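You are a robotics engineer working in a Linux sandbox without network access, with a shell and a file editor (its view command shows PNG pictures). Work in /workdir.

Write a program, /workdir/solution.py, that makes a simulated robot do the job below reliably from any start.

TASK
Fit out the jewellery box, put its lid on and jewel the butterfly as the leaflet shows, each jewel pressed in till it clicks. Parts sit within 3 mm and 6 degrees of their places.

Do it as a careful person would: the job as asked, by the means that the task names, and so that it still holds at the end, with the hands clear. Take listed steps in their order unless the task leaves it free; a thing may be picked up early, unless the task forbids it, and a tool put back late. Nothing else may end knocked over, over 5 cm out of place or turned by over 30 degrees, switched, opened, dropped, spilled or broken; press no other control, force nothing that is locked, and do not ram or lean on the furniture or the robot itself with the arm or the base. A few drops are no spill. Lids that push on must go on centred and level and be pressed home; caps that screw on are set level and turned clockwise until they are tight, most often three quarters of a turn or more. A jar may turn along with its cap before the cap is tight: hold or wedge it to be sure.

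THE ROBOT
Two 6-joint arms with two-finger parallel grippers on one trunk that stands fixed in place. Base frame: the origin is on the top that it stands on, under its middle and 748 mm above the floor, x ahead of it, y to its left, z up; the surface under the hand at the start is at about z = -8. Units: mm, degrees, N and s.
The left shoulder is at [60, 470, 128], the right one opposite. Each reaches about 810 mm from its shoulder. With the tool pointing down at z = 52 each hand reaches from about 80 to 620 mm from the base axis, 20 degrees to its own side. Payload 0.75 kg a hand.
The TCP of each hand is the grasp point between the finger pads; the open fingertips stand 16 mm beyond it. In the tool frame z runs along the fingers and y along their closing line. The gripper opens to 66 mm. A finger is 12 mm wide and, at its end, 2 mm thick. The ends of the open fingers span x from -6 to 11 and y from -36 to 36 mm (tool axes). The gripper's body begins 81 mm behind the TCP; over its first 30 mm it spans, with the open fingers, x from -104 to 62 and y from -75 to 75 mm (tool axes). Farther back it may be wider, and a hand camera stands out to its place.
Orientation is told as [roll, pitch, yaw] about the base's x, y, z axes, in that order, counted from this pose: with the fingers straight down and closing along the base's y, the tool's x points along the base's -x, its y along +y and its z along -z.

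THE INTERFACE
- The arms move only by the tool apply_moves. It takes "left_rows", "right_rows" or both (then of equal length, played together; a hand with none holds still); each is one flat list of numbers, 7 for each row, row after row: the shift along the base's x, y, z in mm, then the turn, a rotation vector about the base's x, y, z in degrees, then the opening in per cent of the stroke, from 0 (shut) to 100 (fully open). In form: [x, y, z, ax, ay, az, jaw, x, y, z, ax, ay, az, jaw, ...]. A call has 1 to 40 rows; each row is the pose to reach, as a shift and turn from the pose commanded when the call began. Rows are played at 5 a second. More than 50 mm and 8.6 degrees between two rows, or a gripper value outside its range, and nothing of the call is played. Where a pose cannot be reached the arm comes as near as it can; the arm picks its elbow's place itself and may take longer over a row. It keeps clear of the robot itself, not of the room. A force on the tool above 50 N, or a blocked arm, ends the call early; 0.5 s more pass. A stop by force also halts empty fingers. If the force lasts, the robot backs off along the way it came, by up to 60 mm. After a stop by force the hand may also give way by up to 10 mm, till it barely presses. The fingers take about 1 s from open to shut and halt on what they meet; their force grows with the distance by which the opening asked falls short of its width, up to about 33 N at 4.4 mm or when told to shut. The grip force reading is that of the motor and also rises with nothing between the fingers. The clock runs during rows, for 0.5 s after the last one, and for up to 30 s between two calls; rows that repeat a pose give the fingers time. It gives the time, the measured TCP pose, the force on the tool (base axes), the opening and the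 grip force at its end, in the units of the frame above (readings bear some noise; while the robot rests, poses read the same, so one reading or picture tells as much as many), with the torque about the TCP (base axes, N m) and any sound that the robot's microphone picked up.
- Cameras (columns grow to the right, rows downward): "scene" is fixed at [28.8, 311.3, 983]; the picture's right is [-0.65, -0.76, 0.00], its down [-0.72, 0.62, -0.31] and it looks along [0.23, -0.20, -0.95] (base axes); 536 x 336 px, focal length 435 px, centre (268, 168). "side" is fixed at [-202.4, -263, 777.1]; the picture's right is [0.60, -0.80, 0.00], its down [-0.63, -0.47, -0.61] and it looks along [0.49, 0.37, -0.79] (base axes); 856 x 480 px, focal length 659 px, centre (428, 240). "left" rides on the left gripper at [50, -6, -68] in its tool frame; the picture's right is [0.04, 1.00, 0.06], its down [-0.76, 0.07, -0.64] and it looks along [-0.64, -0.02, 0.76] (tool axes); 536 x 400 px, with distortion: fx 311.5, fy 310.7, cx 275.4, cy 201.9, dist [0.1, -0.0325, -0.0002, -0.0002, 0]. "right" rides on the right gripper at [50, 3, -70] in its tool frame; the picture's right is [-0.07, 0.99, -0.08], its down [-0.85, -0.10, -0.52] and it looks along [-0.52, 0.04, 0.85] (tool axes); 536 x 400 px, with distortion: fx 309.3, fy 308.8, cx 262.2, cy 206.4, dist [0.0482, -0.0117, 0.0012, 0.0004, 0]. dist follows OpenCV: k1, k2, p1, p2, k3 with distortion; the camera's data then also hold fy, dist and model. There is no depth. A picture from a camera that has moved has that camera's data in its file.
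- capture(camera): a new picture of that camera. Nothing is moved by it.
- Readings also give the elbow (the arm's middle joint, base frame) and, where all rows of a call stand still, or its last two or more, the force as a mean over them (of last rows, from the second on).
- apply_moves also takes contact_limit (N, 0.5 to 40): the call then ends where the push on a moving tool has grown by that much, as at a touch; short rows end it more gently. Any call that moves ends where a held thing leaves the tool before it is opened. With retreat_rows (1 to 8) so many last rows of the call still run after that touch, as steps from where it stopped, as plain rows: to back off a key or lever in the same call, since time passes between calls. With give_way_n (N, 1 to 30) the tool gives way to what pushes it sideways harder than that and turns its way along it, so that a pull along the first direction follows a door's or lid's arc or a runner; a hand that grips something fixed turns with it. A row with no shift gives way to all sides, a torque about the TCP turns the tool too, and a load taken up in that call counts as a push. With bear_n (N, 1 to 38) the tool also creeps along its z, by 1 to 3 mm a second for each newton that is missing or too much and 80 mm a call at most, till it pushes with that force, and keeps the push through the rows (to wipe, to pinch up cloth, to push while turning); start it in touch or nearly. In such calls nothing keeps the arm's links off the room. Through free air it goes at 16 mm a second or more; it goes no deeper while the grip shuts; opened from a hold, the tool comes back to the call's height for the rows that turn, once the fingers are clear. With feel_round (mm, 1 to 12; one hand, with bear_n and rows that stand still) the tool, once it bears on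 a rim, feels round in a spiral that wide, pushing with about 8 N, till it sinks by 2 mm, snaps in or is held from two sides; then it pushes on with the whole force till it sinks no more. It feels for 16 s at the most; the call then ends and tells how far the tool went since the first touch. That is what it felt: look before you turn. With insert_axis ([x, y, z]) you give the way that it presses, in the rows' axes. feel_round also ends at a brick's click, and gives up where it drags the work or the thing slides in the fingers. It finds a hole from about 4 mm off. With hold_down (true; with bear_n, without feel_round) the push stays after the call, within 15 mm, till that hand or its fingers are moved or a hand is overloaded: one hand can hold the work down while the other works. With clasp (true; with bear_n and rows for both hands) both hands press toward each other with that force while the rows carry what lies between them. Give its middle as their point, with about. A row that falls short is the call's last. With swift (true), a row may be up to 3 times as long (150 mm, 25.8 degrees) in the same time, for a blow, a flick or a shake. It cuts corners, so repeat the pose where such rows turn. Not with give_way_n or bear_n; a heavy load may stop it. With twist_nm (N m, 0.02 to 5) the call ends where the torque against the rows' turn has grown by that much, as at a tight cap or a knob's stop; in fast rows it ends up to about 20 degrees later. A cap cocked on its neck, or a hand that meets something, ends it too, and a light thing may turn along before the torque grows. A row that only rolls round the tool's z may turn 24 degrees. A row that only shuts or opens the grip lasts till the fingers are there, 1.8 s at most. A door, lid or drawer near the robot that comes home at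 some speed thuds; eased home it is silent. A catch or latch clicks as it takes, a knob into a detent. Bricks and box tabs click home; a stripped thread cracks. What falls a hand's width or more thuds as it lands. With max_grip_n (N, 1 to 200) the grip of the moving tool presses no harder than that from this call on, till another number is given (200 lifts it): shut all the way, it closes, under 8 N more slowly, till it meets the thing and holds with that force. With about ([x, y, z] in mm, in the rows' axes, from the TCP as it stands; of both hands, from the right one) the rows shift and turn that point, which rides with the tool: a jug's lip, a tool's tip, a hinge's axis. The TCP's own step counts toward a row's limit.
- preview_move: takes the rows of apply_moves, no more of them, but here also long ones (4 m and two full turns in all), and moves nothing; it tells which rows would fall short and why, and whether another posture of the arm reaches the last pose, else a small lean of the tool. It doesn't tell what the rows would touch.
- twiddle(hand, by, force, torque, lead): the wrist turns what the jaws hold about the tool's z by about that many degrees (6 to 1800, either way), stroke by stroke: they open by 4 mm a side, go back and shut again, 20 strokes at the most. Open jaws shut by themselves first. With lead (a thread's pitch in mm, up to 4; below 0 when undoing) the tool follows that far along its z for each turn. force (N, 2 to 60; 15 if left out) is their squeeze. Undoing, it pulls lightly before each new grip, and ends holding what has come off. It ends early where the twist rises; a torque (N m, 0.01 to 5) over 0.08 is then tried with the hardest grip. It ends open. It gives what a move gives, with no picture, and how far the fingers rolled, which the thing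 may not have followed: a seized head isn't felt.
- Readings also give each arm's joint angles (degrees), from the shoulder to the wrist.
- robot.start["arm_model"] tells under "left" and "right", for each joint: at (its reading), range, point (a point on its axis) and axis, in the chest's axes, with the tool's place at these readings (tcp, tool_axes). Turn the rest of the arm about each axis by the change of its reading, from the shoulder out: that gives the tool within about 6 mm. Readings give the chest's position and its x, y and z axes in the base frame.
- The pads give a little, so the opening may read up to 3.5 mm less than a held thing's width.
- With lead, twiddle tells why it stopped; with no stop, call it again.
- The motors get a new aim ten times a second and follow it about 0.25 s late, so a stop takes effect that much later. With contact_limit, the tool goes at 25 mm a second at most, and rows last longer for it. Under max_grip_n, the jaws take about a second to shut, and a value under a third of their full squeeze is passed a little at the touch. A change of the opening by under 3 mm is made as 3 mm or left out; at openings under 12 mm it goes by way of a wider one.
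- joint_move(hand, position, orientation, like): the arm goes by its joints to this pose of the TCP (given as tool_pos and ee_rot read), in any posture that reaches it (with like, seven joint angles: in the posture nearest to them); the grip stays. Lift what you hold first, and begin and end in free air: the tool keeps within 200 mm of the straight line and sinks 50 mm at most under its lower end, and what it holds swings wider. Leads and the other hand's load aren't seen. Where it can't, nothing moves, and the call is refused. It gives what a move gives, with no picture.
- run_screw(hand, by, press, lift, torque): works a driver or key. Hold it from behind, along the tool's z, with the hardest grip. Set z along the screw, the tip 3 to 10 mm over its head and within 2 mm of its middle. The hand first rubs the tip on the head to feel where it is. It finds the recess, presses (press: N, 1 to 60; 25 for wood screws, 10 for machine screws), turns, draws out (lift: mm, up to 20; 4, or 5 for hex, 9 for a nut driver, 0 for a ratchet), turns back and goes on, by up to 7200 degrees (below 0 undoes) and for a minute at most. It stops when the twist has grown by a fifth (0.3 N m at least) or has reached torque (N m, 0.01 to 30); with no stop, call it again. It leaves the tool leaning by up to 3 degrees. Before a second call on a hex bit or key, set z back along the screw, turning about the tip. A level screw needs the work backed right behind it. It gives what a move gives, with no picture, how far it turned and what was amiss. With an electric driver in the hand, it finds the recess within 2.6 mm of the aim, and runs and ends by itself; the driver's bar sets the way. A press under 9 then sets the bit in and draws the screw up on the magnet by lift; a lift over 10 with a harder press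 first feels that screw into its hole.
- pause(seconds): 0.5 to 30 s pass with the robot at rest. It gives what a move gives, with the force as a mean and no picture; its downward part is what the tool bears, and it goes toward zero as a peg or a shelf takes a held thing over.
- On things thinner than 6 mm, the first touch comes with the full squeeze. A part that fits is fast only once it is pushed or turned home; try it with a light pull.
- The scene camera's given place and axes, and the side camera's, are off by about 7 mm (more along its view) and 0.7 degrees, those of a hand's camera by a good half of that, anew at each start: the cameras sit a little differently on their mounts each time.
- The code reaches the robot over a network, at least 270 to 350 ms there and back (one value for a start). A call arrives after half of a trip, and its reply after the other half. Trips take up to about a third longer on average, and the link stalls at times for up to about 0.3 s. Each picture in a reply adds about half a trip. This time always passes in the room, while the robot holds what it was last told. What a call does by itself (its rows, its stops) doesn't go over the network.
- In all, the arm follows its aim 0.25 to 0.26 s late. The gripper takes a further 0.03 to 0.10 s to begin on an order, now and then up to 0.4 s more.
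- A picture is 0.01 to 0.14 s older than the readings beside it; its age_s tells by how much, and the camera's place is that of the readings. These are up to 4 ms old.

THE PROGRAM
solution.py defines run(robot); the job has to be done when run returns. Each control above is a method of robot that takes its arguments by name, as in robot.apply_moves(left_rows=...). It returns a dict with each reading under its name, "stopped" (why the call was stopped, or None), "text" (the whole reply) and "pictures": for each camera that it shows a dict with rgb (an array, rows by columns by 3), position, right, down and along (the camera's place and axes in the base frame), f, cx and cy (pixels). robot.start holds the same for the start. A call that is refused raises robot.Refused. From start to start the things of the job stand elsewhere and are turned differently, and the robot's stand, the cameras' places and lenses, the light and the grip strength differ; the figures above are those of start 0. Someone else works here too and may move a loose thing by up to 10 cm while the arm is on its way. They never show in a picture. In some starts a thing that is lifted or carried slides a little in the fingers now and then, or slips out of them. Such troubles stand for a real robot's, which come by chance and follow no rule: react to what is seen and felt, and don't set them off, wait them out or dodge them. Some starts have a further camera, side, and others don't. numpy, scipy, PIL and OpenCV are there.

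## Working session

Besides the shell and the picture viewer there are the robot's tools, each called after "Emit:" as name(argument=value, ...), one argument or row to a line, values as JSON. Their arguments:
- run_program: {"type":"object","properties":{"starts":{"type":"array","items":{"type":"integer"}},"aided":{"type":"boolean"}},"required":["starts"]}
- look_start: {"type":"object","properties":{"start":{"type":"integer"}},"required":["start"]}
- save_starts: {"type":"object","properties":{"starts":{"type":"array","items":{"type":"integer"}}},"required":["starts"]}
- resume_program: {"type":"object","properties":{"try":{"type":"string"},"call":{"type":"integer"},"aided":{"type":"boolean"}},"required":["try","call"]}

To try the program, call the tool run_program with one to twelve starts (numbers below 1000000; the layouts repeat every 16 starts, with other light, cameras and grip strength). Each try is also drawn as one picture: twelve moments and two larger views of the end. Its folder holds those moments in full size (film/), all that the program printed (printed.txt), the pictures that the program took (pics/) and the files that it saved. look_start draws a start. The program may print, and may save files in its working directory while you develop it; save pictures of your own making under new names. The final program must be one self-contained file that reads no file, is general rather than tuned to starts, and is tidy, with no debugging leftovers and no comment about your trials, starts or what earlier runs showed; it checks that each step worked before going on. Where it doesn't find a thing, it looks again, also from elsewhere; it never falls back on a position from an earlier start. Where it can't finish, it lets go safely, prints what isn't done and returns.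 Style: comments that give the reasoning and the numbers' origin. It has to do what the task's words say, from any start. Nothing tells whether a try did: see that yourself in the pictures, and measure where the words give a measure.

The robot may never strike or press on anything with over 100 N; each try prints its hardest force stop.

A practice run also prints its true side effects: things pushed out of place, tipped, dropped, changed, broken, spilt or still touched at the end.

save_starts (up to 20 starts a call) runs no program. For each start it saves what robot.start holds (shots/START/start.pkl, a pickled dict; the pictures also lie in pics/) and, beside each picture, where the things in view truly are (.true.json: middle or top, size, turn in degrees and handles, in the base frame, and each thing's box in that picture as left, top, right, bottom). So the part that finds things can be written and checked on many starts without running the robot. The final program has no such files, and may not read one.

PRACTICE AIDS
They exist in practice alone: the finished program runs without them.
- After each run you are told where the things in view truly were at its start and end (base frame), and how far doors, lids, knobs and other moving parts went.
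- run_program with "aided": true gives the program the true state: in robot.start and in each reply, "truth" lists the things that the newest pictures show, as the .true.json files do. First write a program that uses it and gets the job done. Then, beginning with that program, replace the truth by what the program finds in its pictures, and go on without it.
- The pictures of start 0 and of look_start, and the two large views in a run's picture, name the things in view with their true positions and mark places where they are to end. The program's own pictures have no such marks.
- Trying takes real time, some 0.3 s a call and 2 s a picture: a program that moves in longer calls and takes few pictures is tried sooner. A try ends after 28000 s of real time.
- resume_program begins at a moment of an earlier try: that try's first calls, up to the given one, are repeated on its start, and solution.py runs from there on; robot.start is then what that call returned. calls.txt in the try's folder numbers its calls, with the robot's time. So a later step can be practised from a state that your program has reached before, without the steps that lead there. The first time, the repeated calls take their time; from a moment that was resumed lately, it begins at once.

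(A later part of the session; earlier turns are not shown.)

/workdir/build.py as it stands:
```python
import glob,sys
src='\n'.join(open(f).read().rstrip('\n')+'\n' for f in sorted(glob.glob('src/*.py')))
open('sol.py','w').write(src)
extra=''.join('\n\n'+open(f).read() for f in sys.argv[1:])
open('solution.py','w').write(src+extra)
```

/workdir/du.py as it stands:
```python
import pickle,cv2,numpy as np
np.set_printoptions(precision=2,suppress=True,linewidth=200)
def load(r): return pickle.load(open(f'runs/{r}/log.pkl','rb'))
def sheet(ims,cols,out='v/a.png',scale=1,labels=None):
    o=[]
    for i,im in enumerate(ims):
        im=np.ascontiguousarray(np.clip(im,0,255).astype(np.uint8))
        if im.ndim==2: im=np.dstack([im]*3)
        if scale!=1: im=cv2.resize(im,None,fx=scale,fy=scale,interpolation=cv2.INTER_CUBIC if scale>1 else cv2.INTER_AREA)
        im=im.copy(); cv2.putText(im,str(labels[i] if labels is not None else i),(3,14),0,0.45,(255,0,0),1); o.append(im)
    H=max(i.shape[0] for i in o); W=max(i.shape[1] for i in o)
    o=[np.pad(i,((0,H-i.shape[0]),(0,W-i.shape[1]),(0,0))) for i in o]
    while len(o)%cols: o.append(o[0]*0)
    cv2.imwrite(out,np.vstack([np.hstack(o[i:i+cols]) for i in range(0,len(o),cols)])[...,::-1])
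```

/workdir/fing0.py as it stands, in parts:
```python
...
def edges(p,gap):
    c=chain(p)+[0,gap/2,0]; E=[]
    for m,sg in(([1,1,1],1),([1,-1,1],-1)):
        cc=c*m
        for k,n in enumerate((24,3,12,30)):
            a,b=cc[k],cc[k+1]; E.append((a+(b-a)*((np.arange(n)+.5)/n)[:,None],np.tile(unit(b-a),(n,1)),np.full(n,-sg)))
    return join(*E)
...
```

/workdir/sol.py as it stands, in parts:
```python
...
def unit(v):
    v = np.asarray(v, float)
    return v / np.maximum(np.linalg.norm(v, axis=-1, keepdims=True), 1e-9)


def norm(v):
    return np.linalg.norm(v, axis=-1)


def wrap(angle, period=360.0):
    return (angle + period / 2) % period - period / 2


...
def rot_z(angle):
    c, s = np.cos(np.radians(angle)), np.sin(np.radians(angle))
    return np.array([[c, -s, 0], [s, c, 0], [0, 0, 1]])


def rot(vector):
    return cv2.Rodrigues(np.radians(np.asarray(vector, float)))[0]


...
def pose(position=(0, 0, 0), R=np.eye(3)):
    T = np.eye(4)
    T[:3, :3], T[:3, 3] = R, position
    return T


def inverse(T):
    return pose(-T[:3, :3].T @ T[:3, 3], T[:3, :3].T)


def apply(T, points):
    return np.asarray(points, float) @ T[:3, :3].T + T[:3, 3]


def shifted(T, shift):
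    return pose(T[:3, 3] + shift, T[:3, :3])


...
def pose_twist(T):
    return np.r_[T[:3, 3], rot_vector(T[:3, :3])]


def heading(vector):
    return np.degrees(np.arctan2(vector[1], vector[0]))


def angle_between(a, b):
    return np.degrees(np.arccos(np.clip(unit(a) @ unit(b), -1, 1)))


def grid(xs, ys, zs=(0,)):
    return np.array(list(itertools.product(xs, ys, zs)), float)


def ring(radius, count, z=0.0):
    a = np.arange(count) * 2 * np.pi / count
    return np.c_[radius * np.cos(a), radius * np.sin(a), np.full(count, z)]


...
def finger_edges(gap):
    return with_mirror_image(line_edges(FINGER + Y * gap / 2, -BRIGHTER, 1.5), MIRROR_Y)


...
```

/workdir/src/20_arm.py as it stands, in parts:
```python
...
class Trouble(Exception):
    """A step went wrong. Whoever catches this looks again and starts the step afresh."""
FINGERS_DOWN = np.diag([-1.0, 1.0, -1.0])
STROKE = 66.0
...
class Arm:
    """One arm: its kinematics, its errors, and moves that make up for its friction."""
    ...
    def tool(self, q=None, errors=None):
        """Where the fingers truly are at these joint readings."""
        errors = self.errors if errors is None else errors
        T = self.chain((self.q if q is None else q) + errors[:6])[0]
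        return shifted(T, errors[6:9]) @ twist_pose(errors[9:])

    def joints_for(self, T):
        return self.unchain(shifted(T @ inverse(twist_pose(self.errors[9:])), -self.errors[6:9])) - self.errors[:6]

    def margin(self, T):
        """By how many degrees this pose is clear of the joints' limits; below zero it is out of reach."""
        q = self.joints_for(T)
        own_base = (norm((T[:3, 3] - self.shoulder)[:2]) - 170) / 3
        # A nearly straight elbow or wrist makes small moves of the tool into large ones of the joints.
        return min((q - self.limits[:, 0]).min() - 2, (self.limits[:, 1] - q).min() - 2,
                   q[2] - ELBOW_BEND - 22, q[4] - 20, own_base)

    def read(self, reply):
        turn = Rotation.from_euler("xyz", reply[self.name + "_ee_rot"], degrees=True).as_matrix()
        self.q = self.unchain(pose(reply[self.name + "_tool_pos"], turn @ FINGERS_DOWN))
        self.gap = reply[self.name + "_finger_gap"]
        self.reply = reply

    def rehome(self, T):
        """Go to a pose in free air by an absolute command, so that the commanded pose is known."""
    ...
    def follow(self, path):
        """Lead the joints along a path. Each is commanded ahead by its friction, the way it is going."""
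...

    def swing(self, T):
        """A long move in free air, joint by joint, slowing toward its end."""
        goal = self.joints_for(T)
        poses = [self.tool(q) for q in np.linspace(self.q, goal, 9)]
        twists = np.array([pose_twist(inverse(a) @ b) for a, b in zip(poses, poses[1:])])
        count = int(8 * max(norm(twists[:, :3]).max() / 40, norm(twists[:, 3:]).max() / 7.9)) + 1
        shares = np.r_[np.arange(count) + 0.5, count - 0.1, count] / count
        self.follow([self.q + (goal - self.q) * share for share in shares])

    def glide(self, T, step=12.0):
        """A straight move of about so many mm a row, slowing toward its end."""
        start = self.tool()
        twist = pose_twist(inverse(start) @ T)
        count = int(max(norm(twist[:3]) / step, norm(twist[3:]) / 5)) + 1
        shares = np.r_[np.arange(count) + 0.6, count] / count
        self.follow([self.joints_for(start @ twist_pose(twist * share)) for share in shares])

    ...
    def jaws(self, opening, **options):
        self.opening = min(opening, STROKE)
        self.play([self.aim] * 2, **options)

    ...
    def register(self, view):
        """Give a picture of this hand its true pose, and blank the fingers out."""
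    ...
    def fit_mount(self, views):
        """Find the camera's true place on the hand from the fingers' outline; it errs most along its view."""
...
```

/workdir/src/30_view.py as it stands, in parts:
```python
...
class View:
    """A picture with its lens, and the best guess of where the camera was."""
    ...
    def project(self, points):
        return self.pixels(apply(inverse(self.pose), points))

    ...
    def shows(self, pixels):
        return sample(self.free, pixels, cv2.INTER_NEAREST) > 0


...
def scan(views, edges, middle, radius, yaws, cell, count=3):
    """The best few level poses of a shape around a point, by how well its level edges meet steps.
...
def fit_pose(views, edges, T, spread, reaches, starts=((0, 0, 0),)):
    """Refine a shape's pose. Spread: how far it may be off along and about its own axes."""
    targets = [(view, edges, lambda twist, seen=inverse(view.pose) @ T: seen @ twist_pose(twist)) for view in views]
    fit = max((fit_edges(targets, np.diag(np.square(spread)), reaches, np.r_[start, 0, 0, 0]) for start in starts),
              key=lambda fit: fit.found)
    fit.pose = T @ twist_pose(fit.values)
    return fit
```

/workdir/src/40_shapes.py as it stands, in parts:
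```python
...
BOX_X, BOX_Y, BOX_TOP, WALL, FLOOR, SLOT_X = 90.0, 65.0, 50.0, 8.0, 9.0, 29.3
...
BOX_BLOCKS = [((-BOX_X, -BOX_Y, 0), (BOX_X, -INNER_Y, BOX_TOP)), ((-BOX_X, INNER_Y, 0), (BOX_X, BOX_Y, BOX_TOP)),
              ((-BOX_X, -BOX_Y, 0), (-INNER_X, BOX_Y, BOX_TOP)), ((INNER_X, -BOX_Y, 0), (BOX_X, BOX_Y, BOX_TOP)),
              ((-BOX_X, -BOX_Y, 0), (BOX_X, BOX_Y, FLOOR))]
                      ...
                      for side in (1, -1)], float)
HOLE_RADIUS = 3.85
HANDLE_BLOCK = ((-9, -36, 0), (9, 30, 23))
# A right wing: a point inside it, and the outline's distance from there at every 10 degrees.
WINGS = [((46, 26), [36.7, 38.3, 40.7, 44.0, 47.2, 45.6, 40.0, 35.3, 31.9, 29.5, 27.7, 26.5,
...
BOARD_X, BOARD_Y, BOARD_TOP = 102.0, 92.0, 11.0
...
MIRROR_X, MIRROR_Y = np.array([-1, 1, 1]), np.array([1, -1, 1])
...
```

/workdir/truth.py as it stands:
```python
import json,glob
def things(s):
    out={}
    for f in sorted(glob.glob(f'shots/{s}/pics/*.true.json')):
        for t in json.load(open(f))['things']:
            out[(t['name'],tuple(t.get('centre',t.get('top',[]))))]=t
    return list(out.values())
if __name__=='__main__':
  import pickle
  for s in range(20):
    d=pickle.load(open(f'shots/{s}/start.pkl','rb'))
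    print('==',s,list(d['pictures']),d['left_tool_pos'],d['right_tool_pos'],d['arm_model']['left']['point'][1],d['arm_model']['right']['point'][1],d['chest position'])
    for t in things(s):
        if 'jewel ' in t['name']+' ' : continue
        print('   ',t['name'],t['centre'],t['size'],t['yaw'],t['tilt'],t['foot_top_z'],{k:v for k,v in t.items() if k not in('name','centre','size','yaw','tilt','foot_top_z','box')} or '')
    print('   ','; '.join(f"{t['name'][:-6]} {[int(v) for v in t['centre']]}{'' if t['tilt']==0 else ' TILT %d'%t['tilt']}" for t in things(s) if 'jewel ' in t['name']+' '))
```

```bash
cd /workdir && export OMP_NUM_THREADS=1 && cat box0.py | head -30 && cat cal0.py && python3 -c "
from du import *
L=load('007_start1')
T=[l for l in L if l['h']=='right' and l['tag']=='tray']
print(len(T), [(l['h'][0],l['tag']) for l in L][::4])
L2=load('007_start12')
T2=[l for l in L2 if l['h']=='right' and l['tag']=='tray']
sheet([l['pic']['rgb'] for l in T[0:12:4]+T2[0:12:4]],3)
"
```

```text
from du import *; from sol import *
def box_edges(eye,t=8,fl=9):
    a,b=90-t,65-t
    o=rectangle_edges(90,65,50); o=(o[0],o[1],np.where(((eye-o[0])*np.cross(o[1],Z)).sum(1)>0,1,2))
    E=[o,rectangle_edges(a,b,50),rectangle_edges(a,b,fl,1),rectangle_edges(90,65,0,2,8)]
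    E+=[line_edges([(sx*90,sy*65,0),(sx*90,sy*65,50)]) for sx in(-1,1) for sy in(-1,1)]
    B=[((-90,-65,0),(90,-b,50)),((-90,b,0),(90,65,50)),((-90,-65,0),(-a,65,50)),((a,-65,0),(90,65,50)),((-90,-65,0),(90,65,fl))]
    return unhidden(join(*E),eye,B)
def draw(v,T,edges,s=1):
    im=cv2.resize(v.rgb,None,fx=s,fy=s); 
    for u in v.pixels(apply(T,edges(inverse(T)[:3,3])[0])): cv2.circle(im,tuple(np.round(((u+.5)*s-.5)*16).astype(int)),12,(255,255,0),-1,cv2.LINE_AA,4)
    return im
def tex(D,o,ex,ey,w,h,res=8,minc=0.3):
    gx,gy=np.meshgrid(np.arange(0,w+.01,1/res),np.arange(0,h+.01,1/res)); G=np.array(o)+gx[...,None]*ex+gy[...,None]*ey; A=[]
    for v,T in D:
        e=inverse(T)[:3,3]-G.mean((0,1))
        if unit(e)@np.cross(ey,ex)<minc: continue
        u=v.pixels(apply(T,G)); a=sample(v.rgb,u,cv2.INTER_CUBIC); a[~v.shows(u)]=np.nan; A.append(a)
    return np.nan_to_num(np.nanmedian(A,0)) if A else G*0
if __name__=='__main__':
  out=[];ims=[]
  for run in ('007_start1','007_start12'):
    L=load(run); T={t['name']:t for l in L for t in l['truth']}; t=T['walnut jewellery box']
    W=pose(np.array(t['centre'])-[0,0,25],rot_z(t['yaw']))
    for i,l in enumerate(L):
        if l['tag']!='box': continue
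        v=View(l['pic']); T0=inverse(v.pose)@W; best=None
        for st in grid([-10,0,10],[-10,0,10]):
            f=fit_edges([(v,box_edges,lambda x:T0@twist_pose(x))],np.diag([15,15,15,4,4,4.])**2,(24,12,6,3,2),np.r_[st,0,0,0])
            if best is None or f.found>best.found: best=f
from du import *; from sol import *; from box0 import draw,tex
import warnings; warnings.simplefilter('ignore')
out=[]
for run,bd in (('007_start1',(307,-86,-2,-94)),('007_start12',(316,-241.3,-8,-88.6))):
    L=load(run); T={t['name']:t for l in L for t in l['truth']}
    W={k:pose(np.array(T[n]['centre'])-[0,0,dz],rot_z(T[n]['yaw'])) for k,n,dz in(('box','walnut jewellery box',25),('lid','butterfly lid',2))}
    W['tray']=pose(bd[:3],rot_z(bd[3]))
    for i,l in enumerate(L):
        if l['tag'] not in W: continue
        ed=dict(box=box_edges,lid=lid_edges,tray=board_edges)[l['tag']]
        v=View(l['pic']); v.free=(v.rgb.max(2)>0).astype(np.uint8); T0=inverse(v.pose)@W[l['tag']]; best=None
        if l['tag']=='tray': v.free=1-cv2.dilate(cv2.morphologyEx((v.rgb.max(2)<75).astype(np.uint8),cv2.MORPH_OPEN,np.ones((15,15))),np.ones((9,9)))
        for st in grid([-12,0,12],[-12,0,12],[-8,8] if l['tag']=='tray' else [0]):
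            f=fit_edges([(v,ed,lambda x:T0@twist_pose(x))],np.diag([15,15,15,4,4,4.])**2,(20,12,6,3,2,2),np.r_[st,0,0,0])
            if best is None or f.found>best.found: best=f
        out.append(dict(run=run,i=i,v=v,h=l['h'],tag=l['tag'],T=T0@twist_pose(best.values),W=W[l['tag']],r=l['r'],share=best.share,info=best.information,rprev=L[i-1]['r']))
print([round(d['share'],2).item() for d in out])
pickle.dump(out,open('cal0.pkl','wb'))
D=lambda tag:[(d['v'],d['T']) for d in out if d['run']=='007_start1' and d['tag']==tag]
sheet([tex(D('tray'),(-110,100,11),X,-Y,220,200,4),tex(D('tray'),(-110,100,39),X,-Y,220,200,4)],2)
14 [('s', 'clear'), ('l', 'jaw'), ('r', 'jaw'), ('r', 'tray'), ('r', 'tray'), ('r', 'tray'), ('l', 'tray'), ('l', 'tray'), ('l', 'box'), ('l', 'box'), ('l', 'box'), ('l', 'box'), ('l', 'box'), ('l', 'lid'), ('l', 'lid'), ('l', 'lid'), ('l', 'lid')]
```

View /workdir/v/a.png

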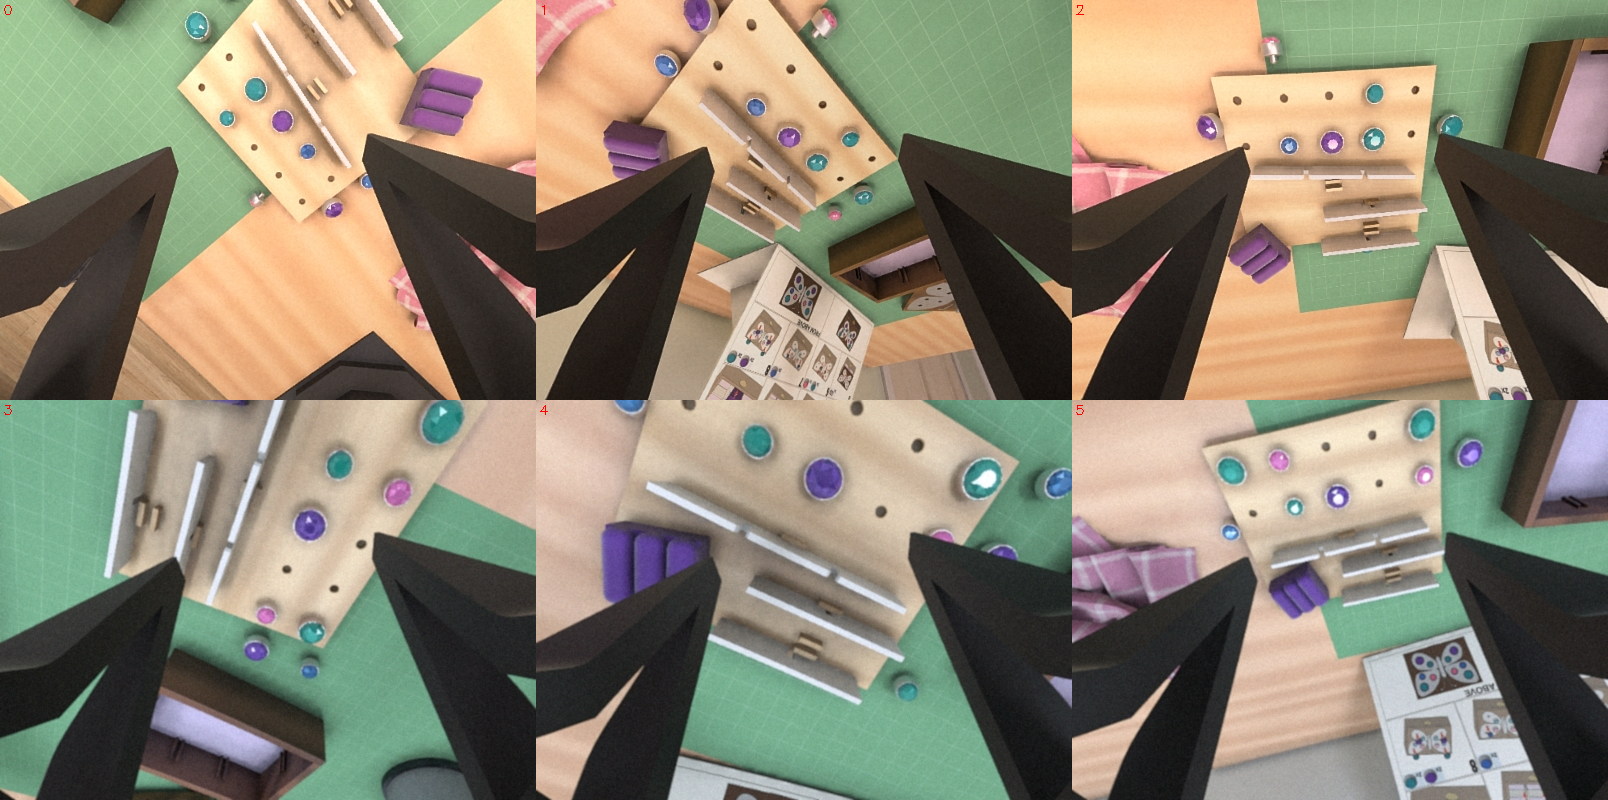

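```bash
cd /workdir && cat t_scan.py && python3 -c "
import pickle
d=pickle.load(open('shots/0/start.pkl','rb'))
print(d.keys()); print(d['arm_model']['left']['range'], d['arm_model']['right']['range'])
" && python3 truth.py | grep -v jewel\  | grep -E "==|box|lid" | cut -c1-110 | head -48
```

```text
from du import *; from sol import *; import time
class FR:
    def __init__(s,st): s.start=st
O=pickle.load(open('cal0.pkl','rb')); MM=pickle.load(open('mounts.pkl','rb'))
arms={}
for d in O[::2]:
    s=int(d['run'].split('start')[1]); h=d['h']
    a=Arm(FR(pickle.load(open(f'shots/{s}/start.pkl','rb'))),h); a.mount=MM[2*s+(h=='right')]; a.read(d['r']); v=d['v']; v.q=a.q; v.gap=66; a.register(v)
    ed=dict(box=box_edges,lid=lid_edges,tray=board_edges)[d['tag']]; t=time.time()
    c=scan([v],ed(Z*1000),d['W'][:3,3]+[40,-50,0],200,np.arange(0,360 if d['tag']=='lid' else 180,4) if d['tag']!='tray' else np.arange(-130,-50,3),4); t1=time.time()-t
    F=[fit_pose([v],ed,T,[15,15,15,4,4,4],(16,10,6,3,2),grid([0],[0],[-10,0,10])) for _,T in c]
    ref=v.pose@d['T']
    print(s,d['i'],d['tag'],' | '.join('%.2f %3.0f -> %3d %.2f %4.1f'%(sc,norm((T-ref)[:3,3]),f.found,f.share,norm((f.pose-ref)[:3,3])) for (sc,T),f in zip(c,F)),'%.1f %.1f'%(t1,time.time()-t))
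dict_keys(['stopped', 'text', 'time_s', 'left_tool_pos', 'left_ee_rot', 'left_wrist_force', 'left_ft_torque', 'left_finger_gap', 'left_grasp_force', 'left_joint angles', 'left_elbow', 'right_tool_pos', 'right_ee_rot', 'right_wrist_force', 'right_ft_torque', 'right_finger_gap', 'right_grasp_force', 'right_joint angles', 'right_elbow', 'chest position', 'chest axes', 'pictures', 'arm_model'])
[[-175.0, 175.0], [-104.0, 70.0], [0.0, 0.0], [2.0, 178.0], [-175.0, 175.0], [-105.0, 126.0], [-175.0, 175.0]] [[-175.0, 175.0], [-104.0, 70.0], [0.0, 0.0], [2.0, 178.0], [-175.0, 175.0], [-105.0, 126.0], [-175.0, 175.0]]
== 0 ['scene', 'right', 'left', 'side'] [337.3, 102.5, 215.9] [317.4, -152.0, 215.8] [60.0, 470.0, 0.0] [60.0,
    walnut jewellery box [338.0, 182.0, 17.0] [180.0, 130.0, 50.0] -143.0 0 [-8.0, 42.0] 
    butterfly lid [277.0, 400.0, 10.0] [180.0, 130.0, 37.0] 4.0 0 [-8.0, 29.0] 
== 1 ['scene', 'right', 'left', 'side'] [317.8, 153.5, 259.4] [333.3, -115.9, 222.2] [60.0, 470.0, 0.0] [60.0,
    walnut jewellery box [312.0, 174.0, 23.0] [180.0, 130.0, 50.0] 175.0 0 [-2.0, 48.0] 
    butterfly lid [324.0, 387.0, 16.0] [180.0, 130.0, 37.0] -46.0 0 [-2.0, 35.0] 
== 2 ['scene', 'right', 'left', 'side'] [307.8, 173.3, 257.9] [332.2, -118.7, 222.1] [60.0, 470.0, 0.0] [60.0,
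    walnut jewellery box [218.0, 207.0, 23.0] [180.0, 130.0, 50.0] -175.0 0 [-2.0, 48.0] 
    butterfly lid [275.0, 429.0, 17.0] [180.0, 130.0, 37.0] 66.0 0 [-2.0, 35.0] 
== 3 ['scene', 'right', 'left', 'side'] [396.1, 470.8, 276.0] [306.3, -364.5, 280.1] [60.0, 470.0, 0.0] [60.0,
    walnut jewellery box [291.0, 21.0, 19.0] [180.0, 130.0, 50.0] -154.0 0 [-6.0, 44.0] 
    butterfly lid [212.0, 249.0, 12.0] [180.0, 130.0, 37.0] -12.0 0 [-6.0, 31.0] 
== 4 ['scene', 'right', 'left', 'side'] [317.1, 431.2, 289.7] [288.9, 3.3, 216.9] [60.0, 470.0, 0.0] [60.0, -4
    walnut jewellery box [271.0, 318.0, 18.0] [180.0, 130.0, 50.0] 177.0 0 [-7.0, 43.0] 
    butterfly lid [224.0, 609.0, 12.0] [180.0, 130.0, 37.0] 105.0 0 [-7.0, 30.0] 
== 5 ['scene', 'right', 'left', 'side'] [396.3, 469.5, 268.7] [295.8, -376.6, 274.1] [60.0, 470.0, 0.0] [60.0,
    walnut jewellery box [219.0, 3.0, 16.0] [180.0, 130.0, 50.0] 91.0 0 [-9.0, 41.0] 
    butterfly lid [222.0, 268.0, 10.0] [180.0, 130.0, 37.0] -76.0 0 [-9.0, 28.0] 
== 6 ['scene', 'right', 'left', 'side'] [372.4, 187.0, 219.2] [343.7, -77.6, 218.1] [60.0, 470.0, 0.0] [60.0, 
    walnut jewellery box [309.0, 168.0, 20.0] [180.0, 130.0, 50.0] 152.0 0 [-5.0, 45.0] 
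    butterfly lid [287.0, 452.0, 13.0] [180.0, 130.0, 37.0] -54.0 0 [-5.0, 32.0] 
== 7 ['scene', 'right', 'left', 'side'] [329.3, 124.4, 242.5] [332.7, -116.7, 219.0] [60.0, 470.0, 0.0] [60.0,
    walnut jewellery box [297.0, 223.0, 20.0] [180.0, 130.0, 50.0] 91.0 0 [-5.0, 45.0] 
    butterfly lid [263.0, 436.0, 13.0] [180.0, 130.0, 37.0] -168.0 0 [-5.0, 32.0] 
== 8 ['scene', 'right', 'left', 'side'] [334.4, 110.7, 215.4] [321.6, -143.3, 215.7] [60.0, 470.0, 0.0] [60.0,
    walnut jewellery box [293.0, 136.0, 16.0] [180.0, 130.0, 50.0] 95.0 0 [-9.0, 41.0] 
    butterfly lid [279.0, 439.0, 10.0] [180.0, 130.0, 37.0] -77.0 0 [-9.0, 28.0] 
== 9 ['scene', 'right', 'left', 'side'] [308.5, 171.4, 246.8] [334.5, -111.1, 216.6] [60.0, 470.0, 0.0] [60.0,
    walnut jewellery box [348.0, 143.0, 18.0] [180.0, 130.0, 50.0] -179.0 0 [-7.0, 43.0] 
    butterfly lid [345.0, 353.0, 11.0] [180.0, 130.0, 37.0] 56.0 0 [-7.0, 30.0] 
== 10 ['scene', 'right', 'left', 'side'] [312.5, 165.4, 279.9] [338.1, -98.8, 223.2] [60.0, 470.0, 0.0] [60.0,
    walnut jewellery box [213.0, 184.0, 24.0] [180.0, 130.0, 50.0] -85.0 0 [-1.0, 49.0] 
    butterfly lid [285.0, 423.0, 18.0] [180.0, 130.0, 37.0] -106.0 0 [-1.0, 36.0] 
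== 11 ['scene', 'right', 'left', 'side'] [355.7, 217.3, 223.3] [329.2, -125.0, 250.3] [60.0, 470.0, 0.0] [60.0
    walnut jewellery box [350.0, 194.0, 23.0] [180.0, 130.0, 50.0] -16.0 0 [-2.0, 48.0] 
    butterfly lid [277.0, 440.0, 17.0] [180.0, 130.0, 37.0] 79.0 0 [-2.0, 35.0] 
== 12 ['scene', 'right', 'left', 'side'] [351.2, 27.8, 215.2] [298.5, -293.2, 304.0] [60.0, 470.0, 0.0] [60.0,
    walnut jewellery box [266.0, 6.0, 17.0] [180.0, 130.0, 50.0] 172.0 0 [-8.0, 42.0] 
    butterfly lid [245.0, 264.0, 11.0] [180.0, 130.0, 37.0] 120.0 0 [-8.0, 29.0] 
== 13 ['scene', 'right', 'left', 'side'] [328.3, 126.8, 220.4] [352.0, -223.3, 221.1] [60.0, 470.0, 0.0] [60.0
    walnut jewellery box [263.0, 138.0, 21.0] [180.0, 130.0, 50.0] 44.0 0 [-4.0, 46.0] 
    butterfly lid [284.0, 441.0, 15.0] [180.0, 130.0, 37.0] -148.0 0 [-4.0, 33.0] 
== 14 ['scene', 'right', 'left', 'side'] [323.5, 265.2, 280.0] [287.5, -29.7, 244.5] [60.0, 470.0, 0.0] [60.0,
    walnut jewellery box [274.0, 239.0, 22.0] [180.0, 130.0, 50.0] -85.0 0 [-3.0, 47.0] 
    butterfly lid [312.0, 539.0, 15.0] [180.0, 130.0, 37.0] -177.0 0 [-3.0, 34.0] 
== 15 ['scene', 'right', 'left', 'side'] [317.5, 153.1, 216.9] [326.7, -133.2, 266.0] [60.0, 470.0, 0.0] [60.0
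    walnut jewellery box [304.0, 167.0, 18.0] [180.0, 130.0, 50.0] 105.0 0 [-7.0, 43.0] 
    butterfly lid [268.0, 462.0, 11.0] [180.0, 130.0, 37.0] -2.0 0 [-7.0, 30.0] 
```

```bash
cd /workdir && cat > src/50_bench.py <<'EOF'

# ---------------------------------------------------------------------------------------------
# The bench: what lies where, and how the hands get about without touching it.
# ---------------------------------------------------------------------------------------------

CRUISE = 115.0           # over the table: clears the lidded box (79 mm) with a part hanging below the fingers
TRUNK_RADIUS = 60.0


class Thing:
    """A thing on the bench: its edges for the camera, and blocks (low corner, high corner) to keep clear of."""

    def __init__(self, name, edges, blocks, rounding=0.0):
        self.name, self.edges, self.blocks, self.rounding = name, edges, np.array(blocks, float), rounding
        self.pose = None

    def distance(self, points):
        """How far each point is from the thing; below zero it is inside."""
        local = apply(inverse(self.pose), points)[:, None]
        out = np.maximum(self.blocks[:, 0] - local, local - self.blocks[:, 1])
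        level = norm(out[..., :2].clip(0)) + out[..., :2].max(2).clip(None, 0) - self.rounding
        out = np.stack([level, out[..., 2]], -1)
        return (norm(out.clip(0)) + out.max(2).clip(None, 0)).min(1)


def finger_points(gap):
    """Points on the outside of both fingers, which widen like wedges from their tips (tool frame)."""
    back = np.array([0, 3, 6, 10, 15, 21, 28, 36, 45, 54])
    points = np.array([(x, y + gap / 2, 16 - b) for b in back
                       for x in np.linspace(-3.5 - 0.36 * b, 7.5 + 0.2 * b, 4) for y in (0.1 * b, 2 + 0.44 * b)])
    return np.vstack([points, points * MIRROR_Y])


# The gripper's rails, the bracket on one side of them and the camera on the other.
HAND_POINTS = np.vstack([grid((-35, 35), (-75, -35, 0, 35, 75), (-70,)), grid((-104, -70), (-30, 30), (-81, -140)),
                         grid((40, 70), (-20, 20), (-55,))])


def hand_turn(yaw, lean=(0, 0, 0)):
    """The fingers pointing down, turned by the yaw and then leant by a rotation vector."""
    return rot(lean) @ rot_z(yaw) @ FINGERS_DOWN


class Bench:
    """The arms and the big things, with the ways to look at those and to calibrate on them."""

    def __init__(self, robot):
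        self.robot = robot
        self.left, self.right = self.arms = Arm(robot, "left"), Arm(robot, "right")
        self.table = -5.0
        self.box = Thing("box", box_edges, BOX_BLOCKS)
        self.lid = Thing("lid", lid_edges, [((-BOX_X, -BOX_Y, -LID_FACE), (BOX_X, BOX_Y, 0)), HANDLE_BLOCK])
        self.board = Thing("board", board_edges, [((-BOARD_X, -BOARD_Y, 0), (BOARD_X, BOARD_Y, BOARD_TOP))])
        self.things = [self.box, self.lid, self.board]
        self.sightings = []
        self.working = None

    def placed(self, but=()):
        return [thing for thing in self.things if thing.pose is not None and thing not in but]

    def room(self, points, but=()):
        """How far these points are from the trunk, the leaflet and the things on the table."""
        # The leaflet stands behind the kit and leans back; the wall here is a safe stand-in for it.
        behind = max([420] + [thing.pose[0, 3] + 105 for thing in (self.box, self.board) if thing.pose is not None])
        gaps = [norm(points[:, :2]) - TRUNK_RADIUS, behind + 0.4 * (points[:, 2] - self.table) - points[:, 0]]
        return min(gap.min() for gap in gaps + [thing.distance(points) for thing in self.placed(but)])

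    def clearance(self, T, gap, but=()):
        """How far a hand at this pose is from everything. The coarse points of its body count as 8 mm nearer."""
        fingers, body = apply(T, finger_points(gap)), apply(T, HAND_POINTS)
        return min(self.room(fingers, but), fingers[:, 2].min() - self.table + 2,
                   self.room(body) - 8, body[:, 2].min() - self.table - 8)

    def rest(self, arm):
        return pose((300, 540 * arm.side, 230), FINGERS_DOWN)

    def travel(self, arm, T):
        """Bring a hand to a pose in free air, over the top of the things, while the other keeps out of the way."""
        if self.working not in (None, arm):
            self.travel(self.working, self.rest(self.working))
        self.working = arm
        start = arm.tool()
        if norm((T - start)[:2, 3]) < 25 and np.abs(arm.joints_for(T) - arm.q).max() < 15:
            return arm.glide(T, 20)
        lifted = [shifted(P, Z * max(self.table + CRUISE + 16 - P[2, 3], 0)) for P in (start, T)]
        arm.swing(*lifted, T)

    def viewpoints(self, arm, point, distance):
        """Poses of a hand, with their joints, from which its camera sees a point above the fingers."""
        sight = apply(arm.mount, unit((0, -0.22, 1)) * distance)
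        leans = np.vstack([(0, 0, 0), ring(14, 6), ring(28, 8)])
        for yaw, lean in itertools.product(range(-180, 180, 20), leans):
            R = hand_turn(yaw, lean)
            T = pose(point - R @ sight, R)
            if T[2, 3] > self.table + 75 and arm.margin(T) > 3 and self.clearance(T, arm.opening) > 25:
                yield T, arm.joints_for(T)

    def look_at(self, arm, point, distance, way=-Z, unlike=()):
        """A picture of a point, taken about along a way, with little travel, and not from where others were."""
        def cost(T, q):
            eye = (T @ arm.mount)[:3, 3]
            crowd = sum(max(30 - angle_between(eye - point, view.pose[:3, 3] - point), 0) for view in unlike)
            return angle_between(point - eye, way) + 0.15 * np.abs(q - arm.q).max() + 2 * crowd

        for stretch in (1, 1.25, 1.6, 2):
            options = list(self.viewpoints(arm, point, distance * stretch))
            if options:
                self.travel(arm, min(options, key=lambda option: cost(*option))[0])
                return arm.look()
        raise Trouble(f"the {arm.name} camera cannot get a view of {np.round(point)}")

    def height(self, thing):
        return LID_FACE if thing is self.lid else 0.0

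    def spot(self, thing, view, middle, radius):
        """The box or the lid in a picture whose own pose may be centimetres and degrees off; or None."""
        def best_fit(guesses):
            fits = [fit_pose([view], thing.edges, T, (15, 15, 15, 4, 4, 4), (16, 10, 6, 3, 2, 2),
                             grid([0], [0], (-10, 0, 10))) for T in guesses]
            return max((fit for fit in fits if fit.share > 0.8 and fit.found > 170), key=lambda fit: fit.found,
                       default=None)

        middle = np.r_[middle[:2], self.table + self.height(thing)]
        yaws = np.arange(0, 360 if thing is self.lid else 180, 4)
        return best_fit(T for _, T in scan([view], thing.edges(Z * 1000), middle, radius, yaws, 4))

    def sight(self, thing, view, middle, radius):
        fit = self.spot(thing, view, middle, radius)
        if fit:
            self.sightings.append((thing, view, inverse(view.pose) @ fit.pose))
            thing.pose = pose(fit.pose[:3, 3], rot_z(heading(fit.pose[:3, 0])))
        return fit

    def adjust(self):
        """Fit the arms' errors and the table's height so that box and lid lie level and alike in all pictures.

        The pictures are compared in pairs, with a loss that levels off, so a thing may have been moved in between.
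        """
        spread = np.r_[np.tile([1, 0.7, 0.7, 3, 3, 4, 6, 6, 6, 2, 2, 2, 0.4, 0.4, 0.4], 2), 8]
        pairs = np.array([(i, j) for i, j in itertools.combinations(range(len(self.sightings)), 2)
                          if self.sightings[i][0] is self.sightings[j][0]], int).reshape(-1, 2)
        heights = [self.height(thing) for thing, _, _ in self.sightings]

        def misses(values):
            self.left.errors, self.right.errors, (rise,) = np.split(values * spread, (15, 30))
            self.table = rise - 5
            T = np.array([view.arm.tool(view.q) @ view.arm.mount @ seen for _, view, seen in self.sightings])
            places = np.c_[T[:, :2, 3], heading(T[:, :, 0].T)]
            apart = places[pairs[:, 0]] - places[pairs[:, 1]]
            apart[:, 2] = 2 * wrap(apart[:, 2], 180)
            # One picture gives a place to about 0.5 mm and a tilt to about 0.006.
            return np.r_[(T[:, 2, 3] - heights - self.table) / 0.5, T[:, :2, 2].ravel() / 0.006,
                         apart.ravel() / 1.5, values]

        values = np.zeros(31)
        for scale in (8, 3, 1.5):
            values = least_squares(misses, values, loss="cauchy", f_scale=scale, max_nfev=15, ftol=1e-4).x
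        misses(values)
        for thing, view, seen in self.sightings:
            view.arm.register(view)
            T = view.pose @ seen
            thing.pose = pose((*T[:2, 3], self.table + self.height(thing)), rot_z(heading(T[:3, 0])))

    def circle(self, arm, thing, count):
        """Sight a thing from poses as unlike each other as can be, so that every joint's error shows."""
        point = thing.pose[:3, 3] + Z * (30 if thing is self.box else 0)
        options = [option for distance in (230, 280, 340) for option in self.viewpoints(arm, point, distance)
                   if angle_between((option[0] @ arm.mount)[:3, 3] - point, Z) < 50]
        if not options:
            return
        joints = np.array([q for _, q in options]) * (2, 1.5, 1, 2, 2, 1)
        chosen = [norm(joints - joints.mean(0)).argmin()]
        while len(chosen) < count:
            chosen.append(norm(joints[:, None] - joints[chosen]).min(1).argmax())
        for index in sorted(chosen, key=lambda index: joints[index, 5] * -np.sign(arm.q[5])):
            self.travel(arm, options[index][0])
            self.sight(thing, arm.look(), thing.pose[:3, 3], 130)

    def search(self, arm, things):
        """Look over the bench from high up till these things have been sighted."""
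        spots = grid((280, 200, 340), (150, 400, 0, 570, 280, -150), (0,))
        for spot in spots:
            if not things:
                return
            view = self.look_at(arm, spot, 380)
            things = [thing for thing in things if not self.sight(thing, view, spot, 220)]
        if things:
            raise Trouble(f"the {things[0].name} is nowhere to be seen")

    def calibrate(self):
        for arm in self.arms:
            arm.rehome(shifted(arm.tool(), Z * 15))
            views = []
            for opening in (20, 42, STROKE):
                arm.jaws(opening)
                views.append(arm.look())
            arm.fit_mount(views)
        self.working = self.right
        self.search(self.left, [self.box, self.lid])
        self.circle(self.left, self.lid, 6)
        self.circle(self.left, self.box, 8)
        self.adjust()
        self.circle(self.right, self.box, 10)
        self.adjust()
EOF
python3 - <<'EOF'
import re
s=open('/workdir/src/40_shapes.py').read()
s=s.replace("HOLE_RADIUS = 3.85\n","HOLE_RADIUS = 3.85\nLID_FACE = 16.5                          # over the surface that the lid lies on\n")
open('/workdir/src/40_shapes.py','w').write(s)
s=open('/workdir/src/20_arm.py').read()
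a=s.index("    def swing"); b=s.index("    def glide")
s=s[:a]+'''    def swing(self, *poses):
        """A long move through free air, slowing toward its end: on straight lines, turning as the joints can."""
        path = [self.q]
        for T in poses:
            first, last = path[-1], self.joints_for(T)
            start = self.tool(first)[:3, 3]
            count = round(max(norm(T[:3, 3] - start) / 38, norm(last - first) / 9) + 0.45)
            for share in np.arange(1, count + 1) / count:
                q = first + (last - first) * share
                straight = pose(start + (T[:3, 3] - start) * share, self.tool(q)[:3, :3])
                path.append(self.joints_for(straight) if self.margin(straight) > 0 else q)
        if len(path) > 1:
            self.follow(path[1:-1] + [0.25 * path[-2] + 0.75 * path[-1], path[-1]])

'''+s[b:]
open('/workdir/src/20_arm.py','w').write(s)
EOF
cat > dev_log.py <<'EOF'
import pickle, time, traceback, zlib, base64
np.set_printoptions(precision=2, suppress=True, linewidth=200)
LOG = []
TRUTH = {}
class Spy:
    def __init__(s, robot):
        s.r = robot; s.start = robot.start; s.Refused = robot.Refused; s.truth = robot.start.get('truth'); s.n = 0
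    def __getattr__(s, k):
        f = getattr(s.r, k)
        def g(**a):
            r = f(**a); s.n += 1
            if k == 'capture': s.pic = r['pictures'][a['camera']]; s.truth = r.get('truth')
            else: LOG.append(dict(kind=k, n=s.n, args=a, r={x: y for x, y in r.items() if x not in ('pictures', 'truth')}))
            return r
        return g
_look = Arm.look
def look(self):
    v = _look(self); import sys
    f = sys._getframe(1); tag = []
    while f and len(tag) < 5: tag.append(f.f_code.co_name); f = f.f_back
    p = dict(self.robot.pic); p['rgb'] = cv2.imencode('.png', np.asarray(p['rgb']))[1]
    v.n = self.robot.n
    LOG.append(dict(kind='look', n=self.robot.n, h=self.name, pic=p, truth=self.robot.truth, q=v.q, gap=v.gap, pose=v.pose, mount=self.mount, errors=self.errors.copy(), tag=tag))
    return v
Arm.look = look
def state(b):
    return dict(table=b.table, arms={a.name: {k: v for k, v in vars(a).items() if k not in ('robot', 'reply', 'held')} for a in b.arms}, poses=[t.pose for t in b.things], working=b.working and b.working.name)
def dump(b):
    pickle.dump(dict(log=LOG, state=state(b), sight=[(t.name, v.n, s) for t, v, s in b.sightings]), open('log.pkl', 'wb'))
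EOF
cat > x_cal.py <<'EOF'
def run(robot):
    b = Bench(Spy(robot))
    try:
        t=time.process_time()
        b.calibrate()
        print('cpu',time.process_time()-t,'time',b.right.reply['time_s'])
        print('table', b.table); print(b.left.errors); print(b.right.errors)
        for t, v, s in b.sightings:
            e=pose_twist(inverse(t.pose) @ v.pose @ s)
            if abs(e[5])>90: e=pose_twist(inverse(t.pose) @ v.pose @ s@pose(R=rot_z(180)))
            print(t.name, v.arm.name, v.n, e)
        print(pose_twist(b.box.pose), pose_twist(b.lid.pose))
    except Exception: traceback.print_exc(file=__import__('sys').stdout)
    dump(b)
EOF
python3 build.py dev_log.py x_cal.py && python3 -c "import solution"
```

```text
(no output)
```

Emit:
run_program(
  starts=[0],
  aided=true,
)

```text
start 0: the program ran to its end; ended at 141 s after 71 calls; force stops 0; side effects: none; picture: runs/008_start0/film.png
truly, at the start (base frame, mm): walnut jewellery box middle [338.0, 182.0, 17.0], turned -143.0 degrees; butterfly lid middle [277.0, 400.0, 10.0], turned 4.0 degrees; long divider middle [343.0, -77.0, 17.0], turned 97.0 degrees; short divider middle [368.0, -31.0, 17.0], turned 97.0 degrees; short divider middle [398.0, -28.0, 17.0], turned 97.0 degrees; purple ring pad middle [397.0, -137.0, 18.0], turned -96.0 degrees; large teal jewel middle [246.0, -4.0, 7.0], turned 81.0 degrees; large teal jewel middle [293.0, -40.0, 7.0], turned 119.0 degrees; small pink jewel middle [302.0, -124.0, 7.0], turned -120.0 degrees; small pink jewel middle [256.0, -87.0, 7.0], turned -37.0 degrees; small blue jewel middle [277.0, 46.0, 1.0], turned -121.0 degrees; small blue jewel middle [288.0, 1.0, 7.0], turned -81.0 degrees; large purple jewel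 middle [221.0, -186.0, 2.0], turned 109.0 degrees; large purple jewel middle [298.0, -82.0, 7.0], turned -164.0 degrees; small teal jewel middle [261.0, -129.0, 7.0], turned -123.0 degrees; small teal jewel middle [307.0, -166.0, 7.0], turned -96.0 degrees
truly, at the end (base frame, mm): walnut jewellery box middle [338.0, 182.0, 17.0], turned -143.0 degrees; butterfly lid middle [277.0, 400.0, 10.0], turned 4.0 degrees; long divider middle [343.0, -77.0, 17.0], turned 97.0 degrees; short divider middle [368.0, -31.0, 17.0], turned 97.0 degrees; short divider middle [398.0, -28.0, 17.0], turned 97.0 degrees; purple ring pad middle [397.0, -137.0, 18.0], turned -96.0 degrees; large teal jewel middle [246.0, -4.0, 7.0], turned 81.0 degrees; large teal jewel middle [293.0, -40.0, 7.0], turned 119.0 degrees; small pink jewel middle [302.0, -124.0, 7.0], turned -120.0 degrees; small pink jewel middle [256.0, -87.0, 7.0], turned -37.0 degrees; small blue jewel middle [277.0, 46.0, 1.0], turned -121.0 degrees; small blue jewel middle [288.0, 1.0, 7.0], turned -81.0 degrees; large purple jewel middle [221.0, -186.0, 2.0], turned 109.0 degrees; large purple jewel middle [298.0, -82.0, 7.0], turned -164.0 degrees; small teal jewel middle [261.0, -129.0, 7.0], turned -123.0 degrees; small teal jewel middle [307.0, -166.0, 7.0], turned -96.0 degrees
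cpu 13.595093096 time 140.1
table -7.360764980447859
[-0.27 -0.21  0.11 -0.58 -1.06  0.19 -0.79  0.95  0.62  1.8   0.24 -0.23  0.14  0.18 -0.  ]
[-0.79 -0.26 -0.15  3.41 -1.74  0.58  0.79 -0.95  0.66  0.01  0.04 -0.08 -0.1   0.12  0.01]
box left 17 [0.8  0.45 0.02 0.38 0.13 0.03]
lid left 19 [ 0.14  0.2   0.83  0.18 -0.05 -0.1 ]
lid left 21 [ 0.03  0.2  -0.04  0.05  0.15 -0.07]
lid left 23 [ 0.22  0.8   0.33 -0.22 -0.12 -0.09]
lid left 26 [-0.63  1.04  0.16 -0.14  0.07 -0.13]
lid left 28 [ 0.    1.49 -0.83  0.02 -0.12 -0.1 ]
lid left 30 [ 1.01  0.33  1.07  0.05 -0.3  -0.16]
lid left 32 [-0.   -0.   -0.12  0.03  0.31 -0.  ]
box left 34 [-1.19  0.35 -0.06  0.05  0.13 -0.06]
box left 36 [ 0.07 -0.01  0.12 -0.31  0.11  0.14]
box left 38 [ 0.36  0.1  -0.03  0.29 -0.07  0.2 ]
box left 40 [-0.58 -1.08 -1.5  -0.4   0.51 -0.31]
box left 42 [-0.    0.02  0.07  0.07 -0.19  0.19]
box left 44 [ 0.29 -0.14 -0.34 -0.3  -0.05 -0.08]
box left 46 [ 0.35  0.29 -0.17 -0.19 -0.06  0.02]
box right 52 [ 0.24 -0.02  0.22  0.1  -0.01  0.09]
box right 54 [-0.01  0.01 -0.08 -0.08  0.    0.01]
box right 56 [-0.01  0.01 -0.07 -0.07 -0.01 -0.  ]
box right 58 [-0.   -0.   -0.06 -0.09 -0.01 -0.  ]
[343.07 185.48  -7.36   0.     0.    37.36] [280.31 401.97   9.14   0.     0.     4.57]
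```

```bash
cd /workdir && export OMP_NUM_THREADS=1 && cat >> du.py <<'EOF'
class FR:
    def __init__(s,st): s.start=st
def replay(run,start=None):
    """bench + views of a run (final errors)"""
    import sol
    D=load(run); s=int(run.split('start')[1].split('_')[0]) if start is None else start
    b=sol.Bench(FR(pickle.load(open(f'shots/{s%16}/start.pkl','rb')))); st=D['state']; b.table=st['table']
    for a in b.arms: vars(a).update(st['arms'][a.name])
    for t,p in zip(b.things,st['poses']): t.pose=p
    V={}
    for l in D['log']:
        if l['kind']!='look': continue
        p=dict(l['pic']); p['rgb']=cv2.imdecode(p['rgb'],1); v=sol.View(p); v.arm=getattr(b,l['h']); v.q=l['q']; v.gap=l['gap']; v.arm.register(v); v.n=l['n']; v.tag=l['tag']; v.truth=l['truth']; V[v.n]=v
    return b,V,D
def draw(v,items,s=1,r=10):
    from sol import apply,inverse
    im=cv2.resize(v.rgb,None,fx=s,fy=s,interpolation=cv2.INTER_CUBIC)
    for T,edges in items:
        P=edges(apply(inverse(T),v.pose[:3,3]))[0] if callable(edges) else edges
        for u in v.project(apply(T,P)): cv2.circle(im,tuple(np.round(((np.clip(u,-999,999)+.5)*s-.5)*16).astype(int)),r,(255,255,0),-1,cv2.LINE_AA,4)
    return im
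def crop(im,v,p,w,s=1):
    u=v.project(np.asarray(p,float)); return cv2.getRectSubPix(np.float32(im),(int(w*s),int(w*s)),tuple(map(float,(u+.5)*s-.5)))
EOF
python3 -c "
from du import *; from sol import *
b,V,D=replay('008_start0')
vs=[v for v in V.values() if v.n>=34]
sheet([draw(v,[(b.box.pose,box_edges),(v.arm.tool(v.q),finger_edges(v.gap)[0])]) for v in vs],5,scale=0.65,labels=[v.n for v in vs])
for v in vs:
  f=fit_pose([v],box_edges,b.box.pose,(15,15,15,4,4,4),(10,6,3,2,2)); print(v.n,v.q,f.found,round(f.share,2),f.values)
"
```

```text
34 [  22.76    4.77  104.3    28.81   63.48 -168.4 ] 320 0.92 [-1.19  0.35 -0.06  0.05  0.13 -0.06]
36 [  51.95   24.64   67.24  -12.67   93.71 -160.98] 331 0.96 [ 0.08 -0.03  0.14 -0.31  0.12  0.13]
38 [ 61.61  -6.34 115.46 -33.65  45.43 -91.99] 270 0.89 [ 0.36  0.1  -0.03  0.3  -0.08  0.2 ]
40 [ 18.89 -26.72 113.85   6.73  99.67  -9.7 ] 218 0.91 [-0.61 -1.08 -1.49 -0.41  0.55 -0.34]
42 [54.91  7.44 99.23 -9.54 91.04 17.14] 312 0.94 [-0.    0.02  0.07  0.07 -0.19  0.2 ]
44 [ 62.48  15.13  84.77  -7.79 104.93  62.89] 278 0.82 [ 0.29 -0.14 -0.33 -0.29 -0.05 -0.08]
46 [ 62.49  15.19  84.7   -7.79 105.05  62.99] 278 0.82 [ 0.39  0.28 -0.22 -0.21 -0.08  0.02]
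48 [ 15.06   7.27  97.78  79.24 105.53 103.22] 76 0.86 [ 4.9  -3.99 10.64 -2.85  0.87  0.77]
52 [ 65.08  39.    39.88   0.54 100.92  66.09] 236 0.95 [ 0.23 -0.02  0.23  0.09 -0.01  0.09]
54 [ 67.38  39.03  39.91   0.62 100.53  70.7 ] 243 0.95 [ 0.    0.   -0.07 -0.09 -0.01  0.  ]
56 [ 67.38  39.03  39.91   0.62 100.53  70.7 ] 245 0.96 [-0.01  0.01 -0.08 -0.08 -0.    0.  ]
58 [ 67.38  39.03  39.91   0.62 100.53  70.7 ] 245 0.96 [ 0.01 -0.   -0.06 -0.1  -0.02 -0.  ]
60 [ 89.89  -5.19 122.39 -64.56  34.12 131.62] 313 0.78 [ 1.67 -6.37 -3.98 -0.29  0.13 -0.65]
62 [  76.88   70.01   25.   -102.89   87.81  137.4 ] 0 0.0 [0. 0. 0. 0. 0. 0.]
64 [  76.     70.15   24.57 -102.88   87.71  135.97] 0 0.0 [0. 0. 0. 0. 0. 0.]
66 [  75.66   29.89  107.14 -134.5    79.34  175.21] 0 0.0 [0. 0. 0. 0. 0. 0.]
68 [  75.95   29.38  107.17 -134.5    80.03  175.19] 0 0.0 [0. 0. 0. 0. 0. 0.]
71 [  76.11   29.07  105.15 -132.04   77.44  171.47] 0 0.0 [0. 0. 0. 0. 0. 0.]
```

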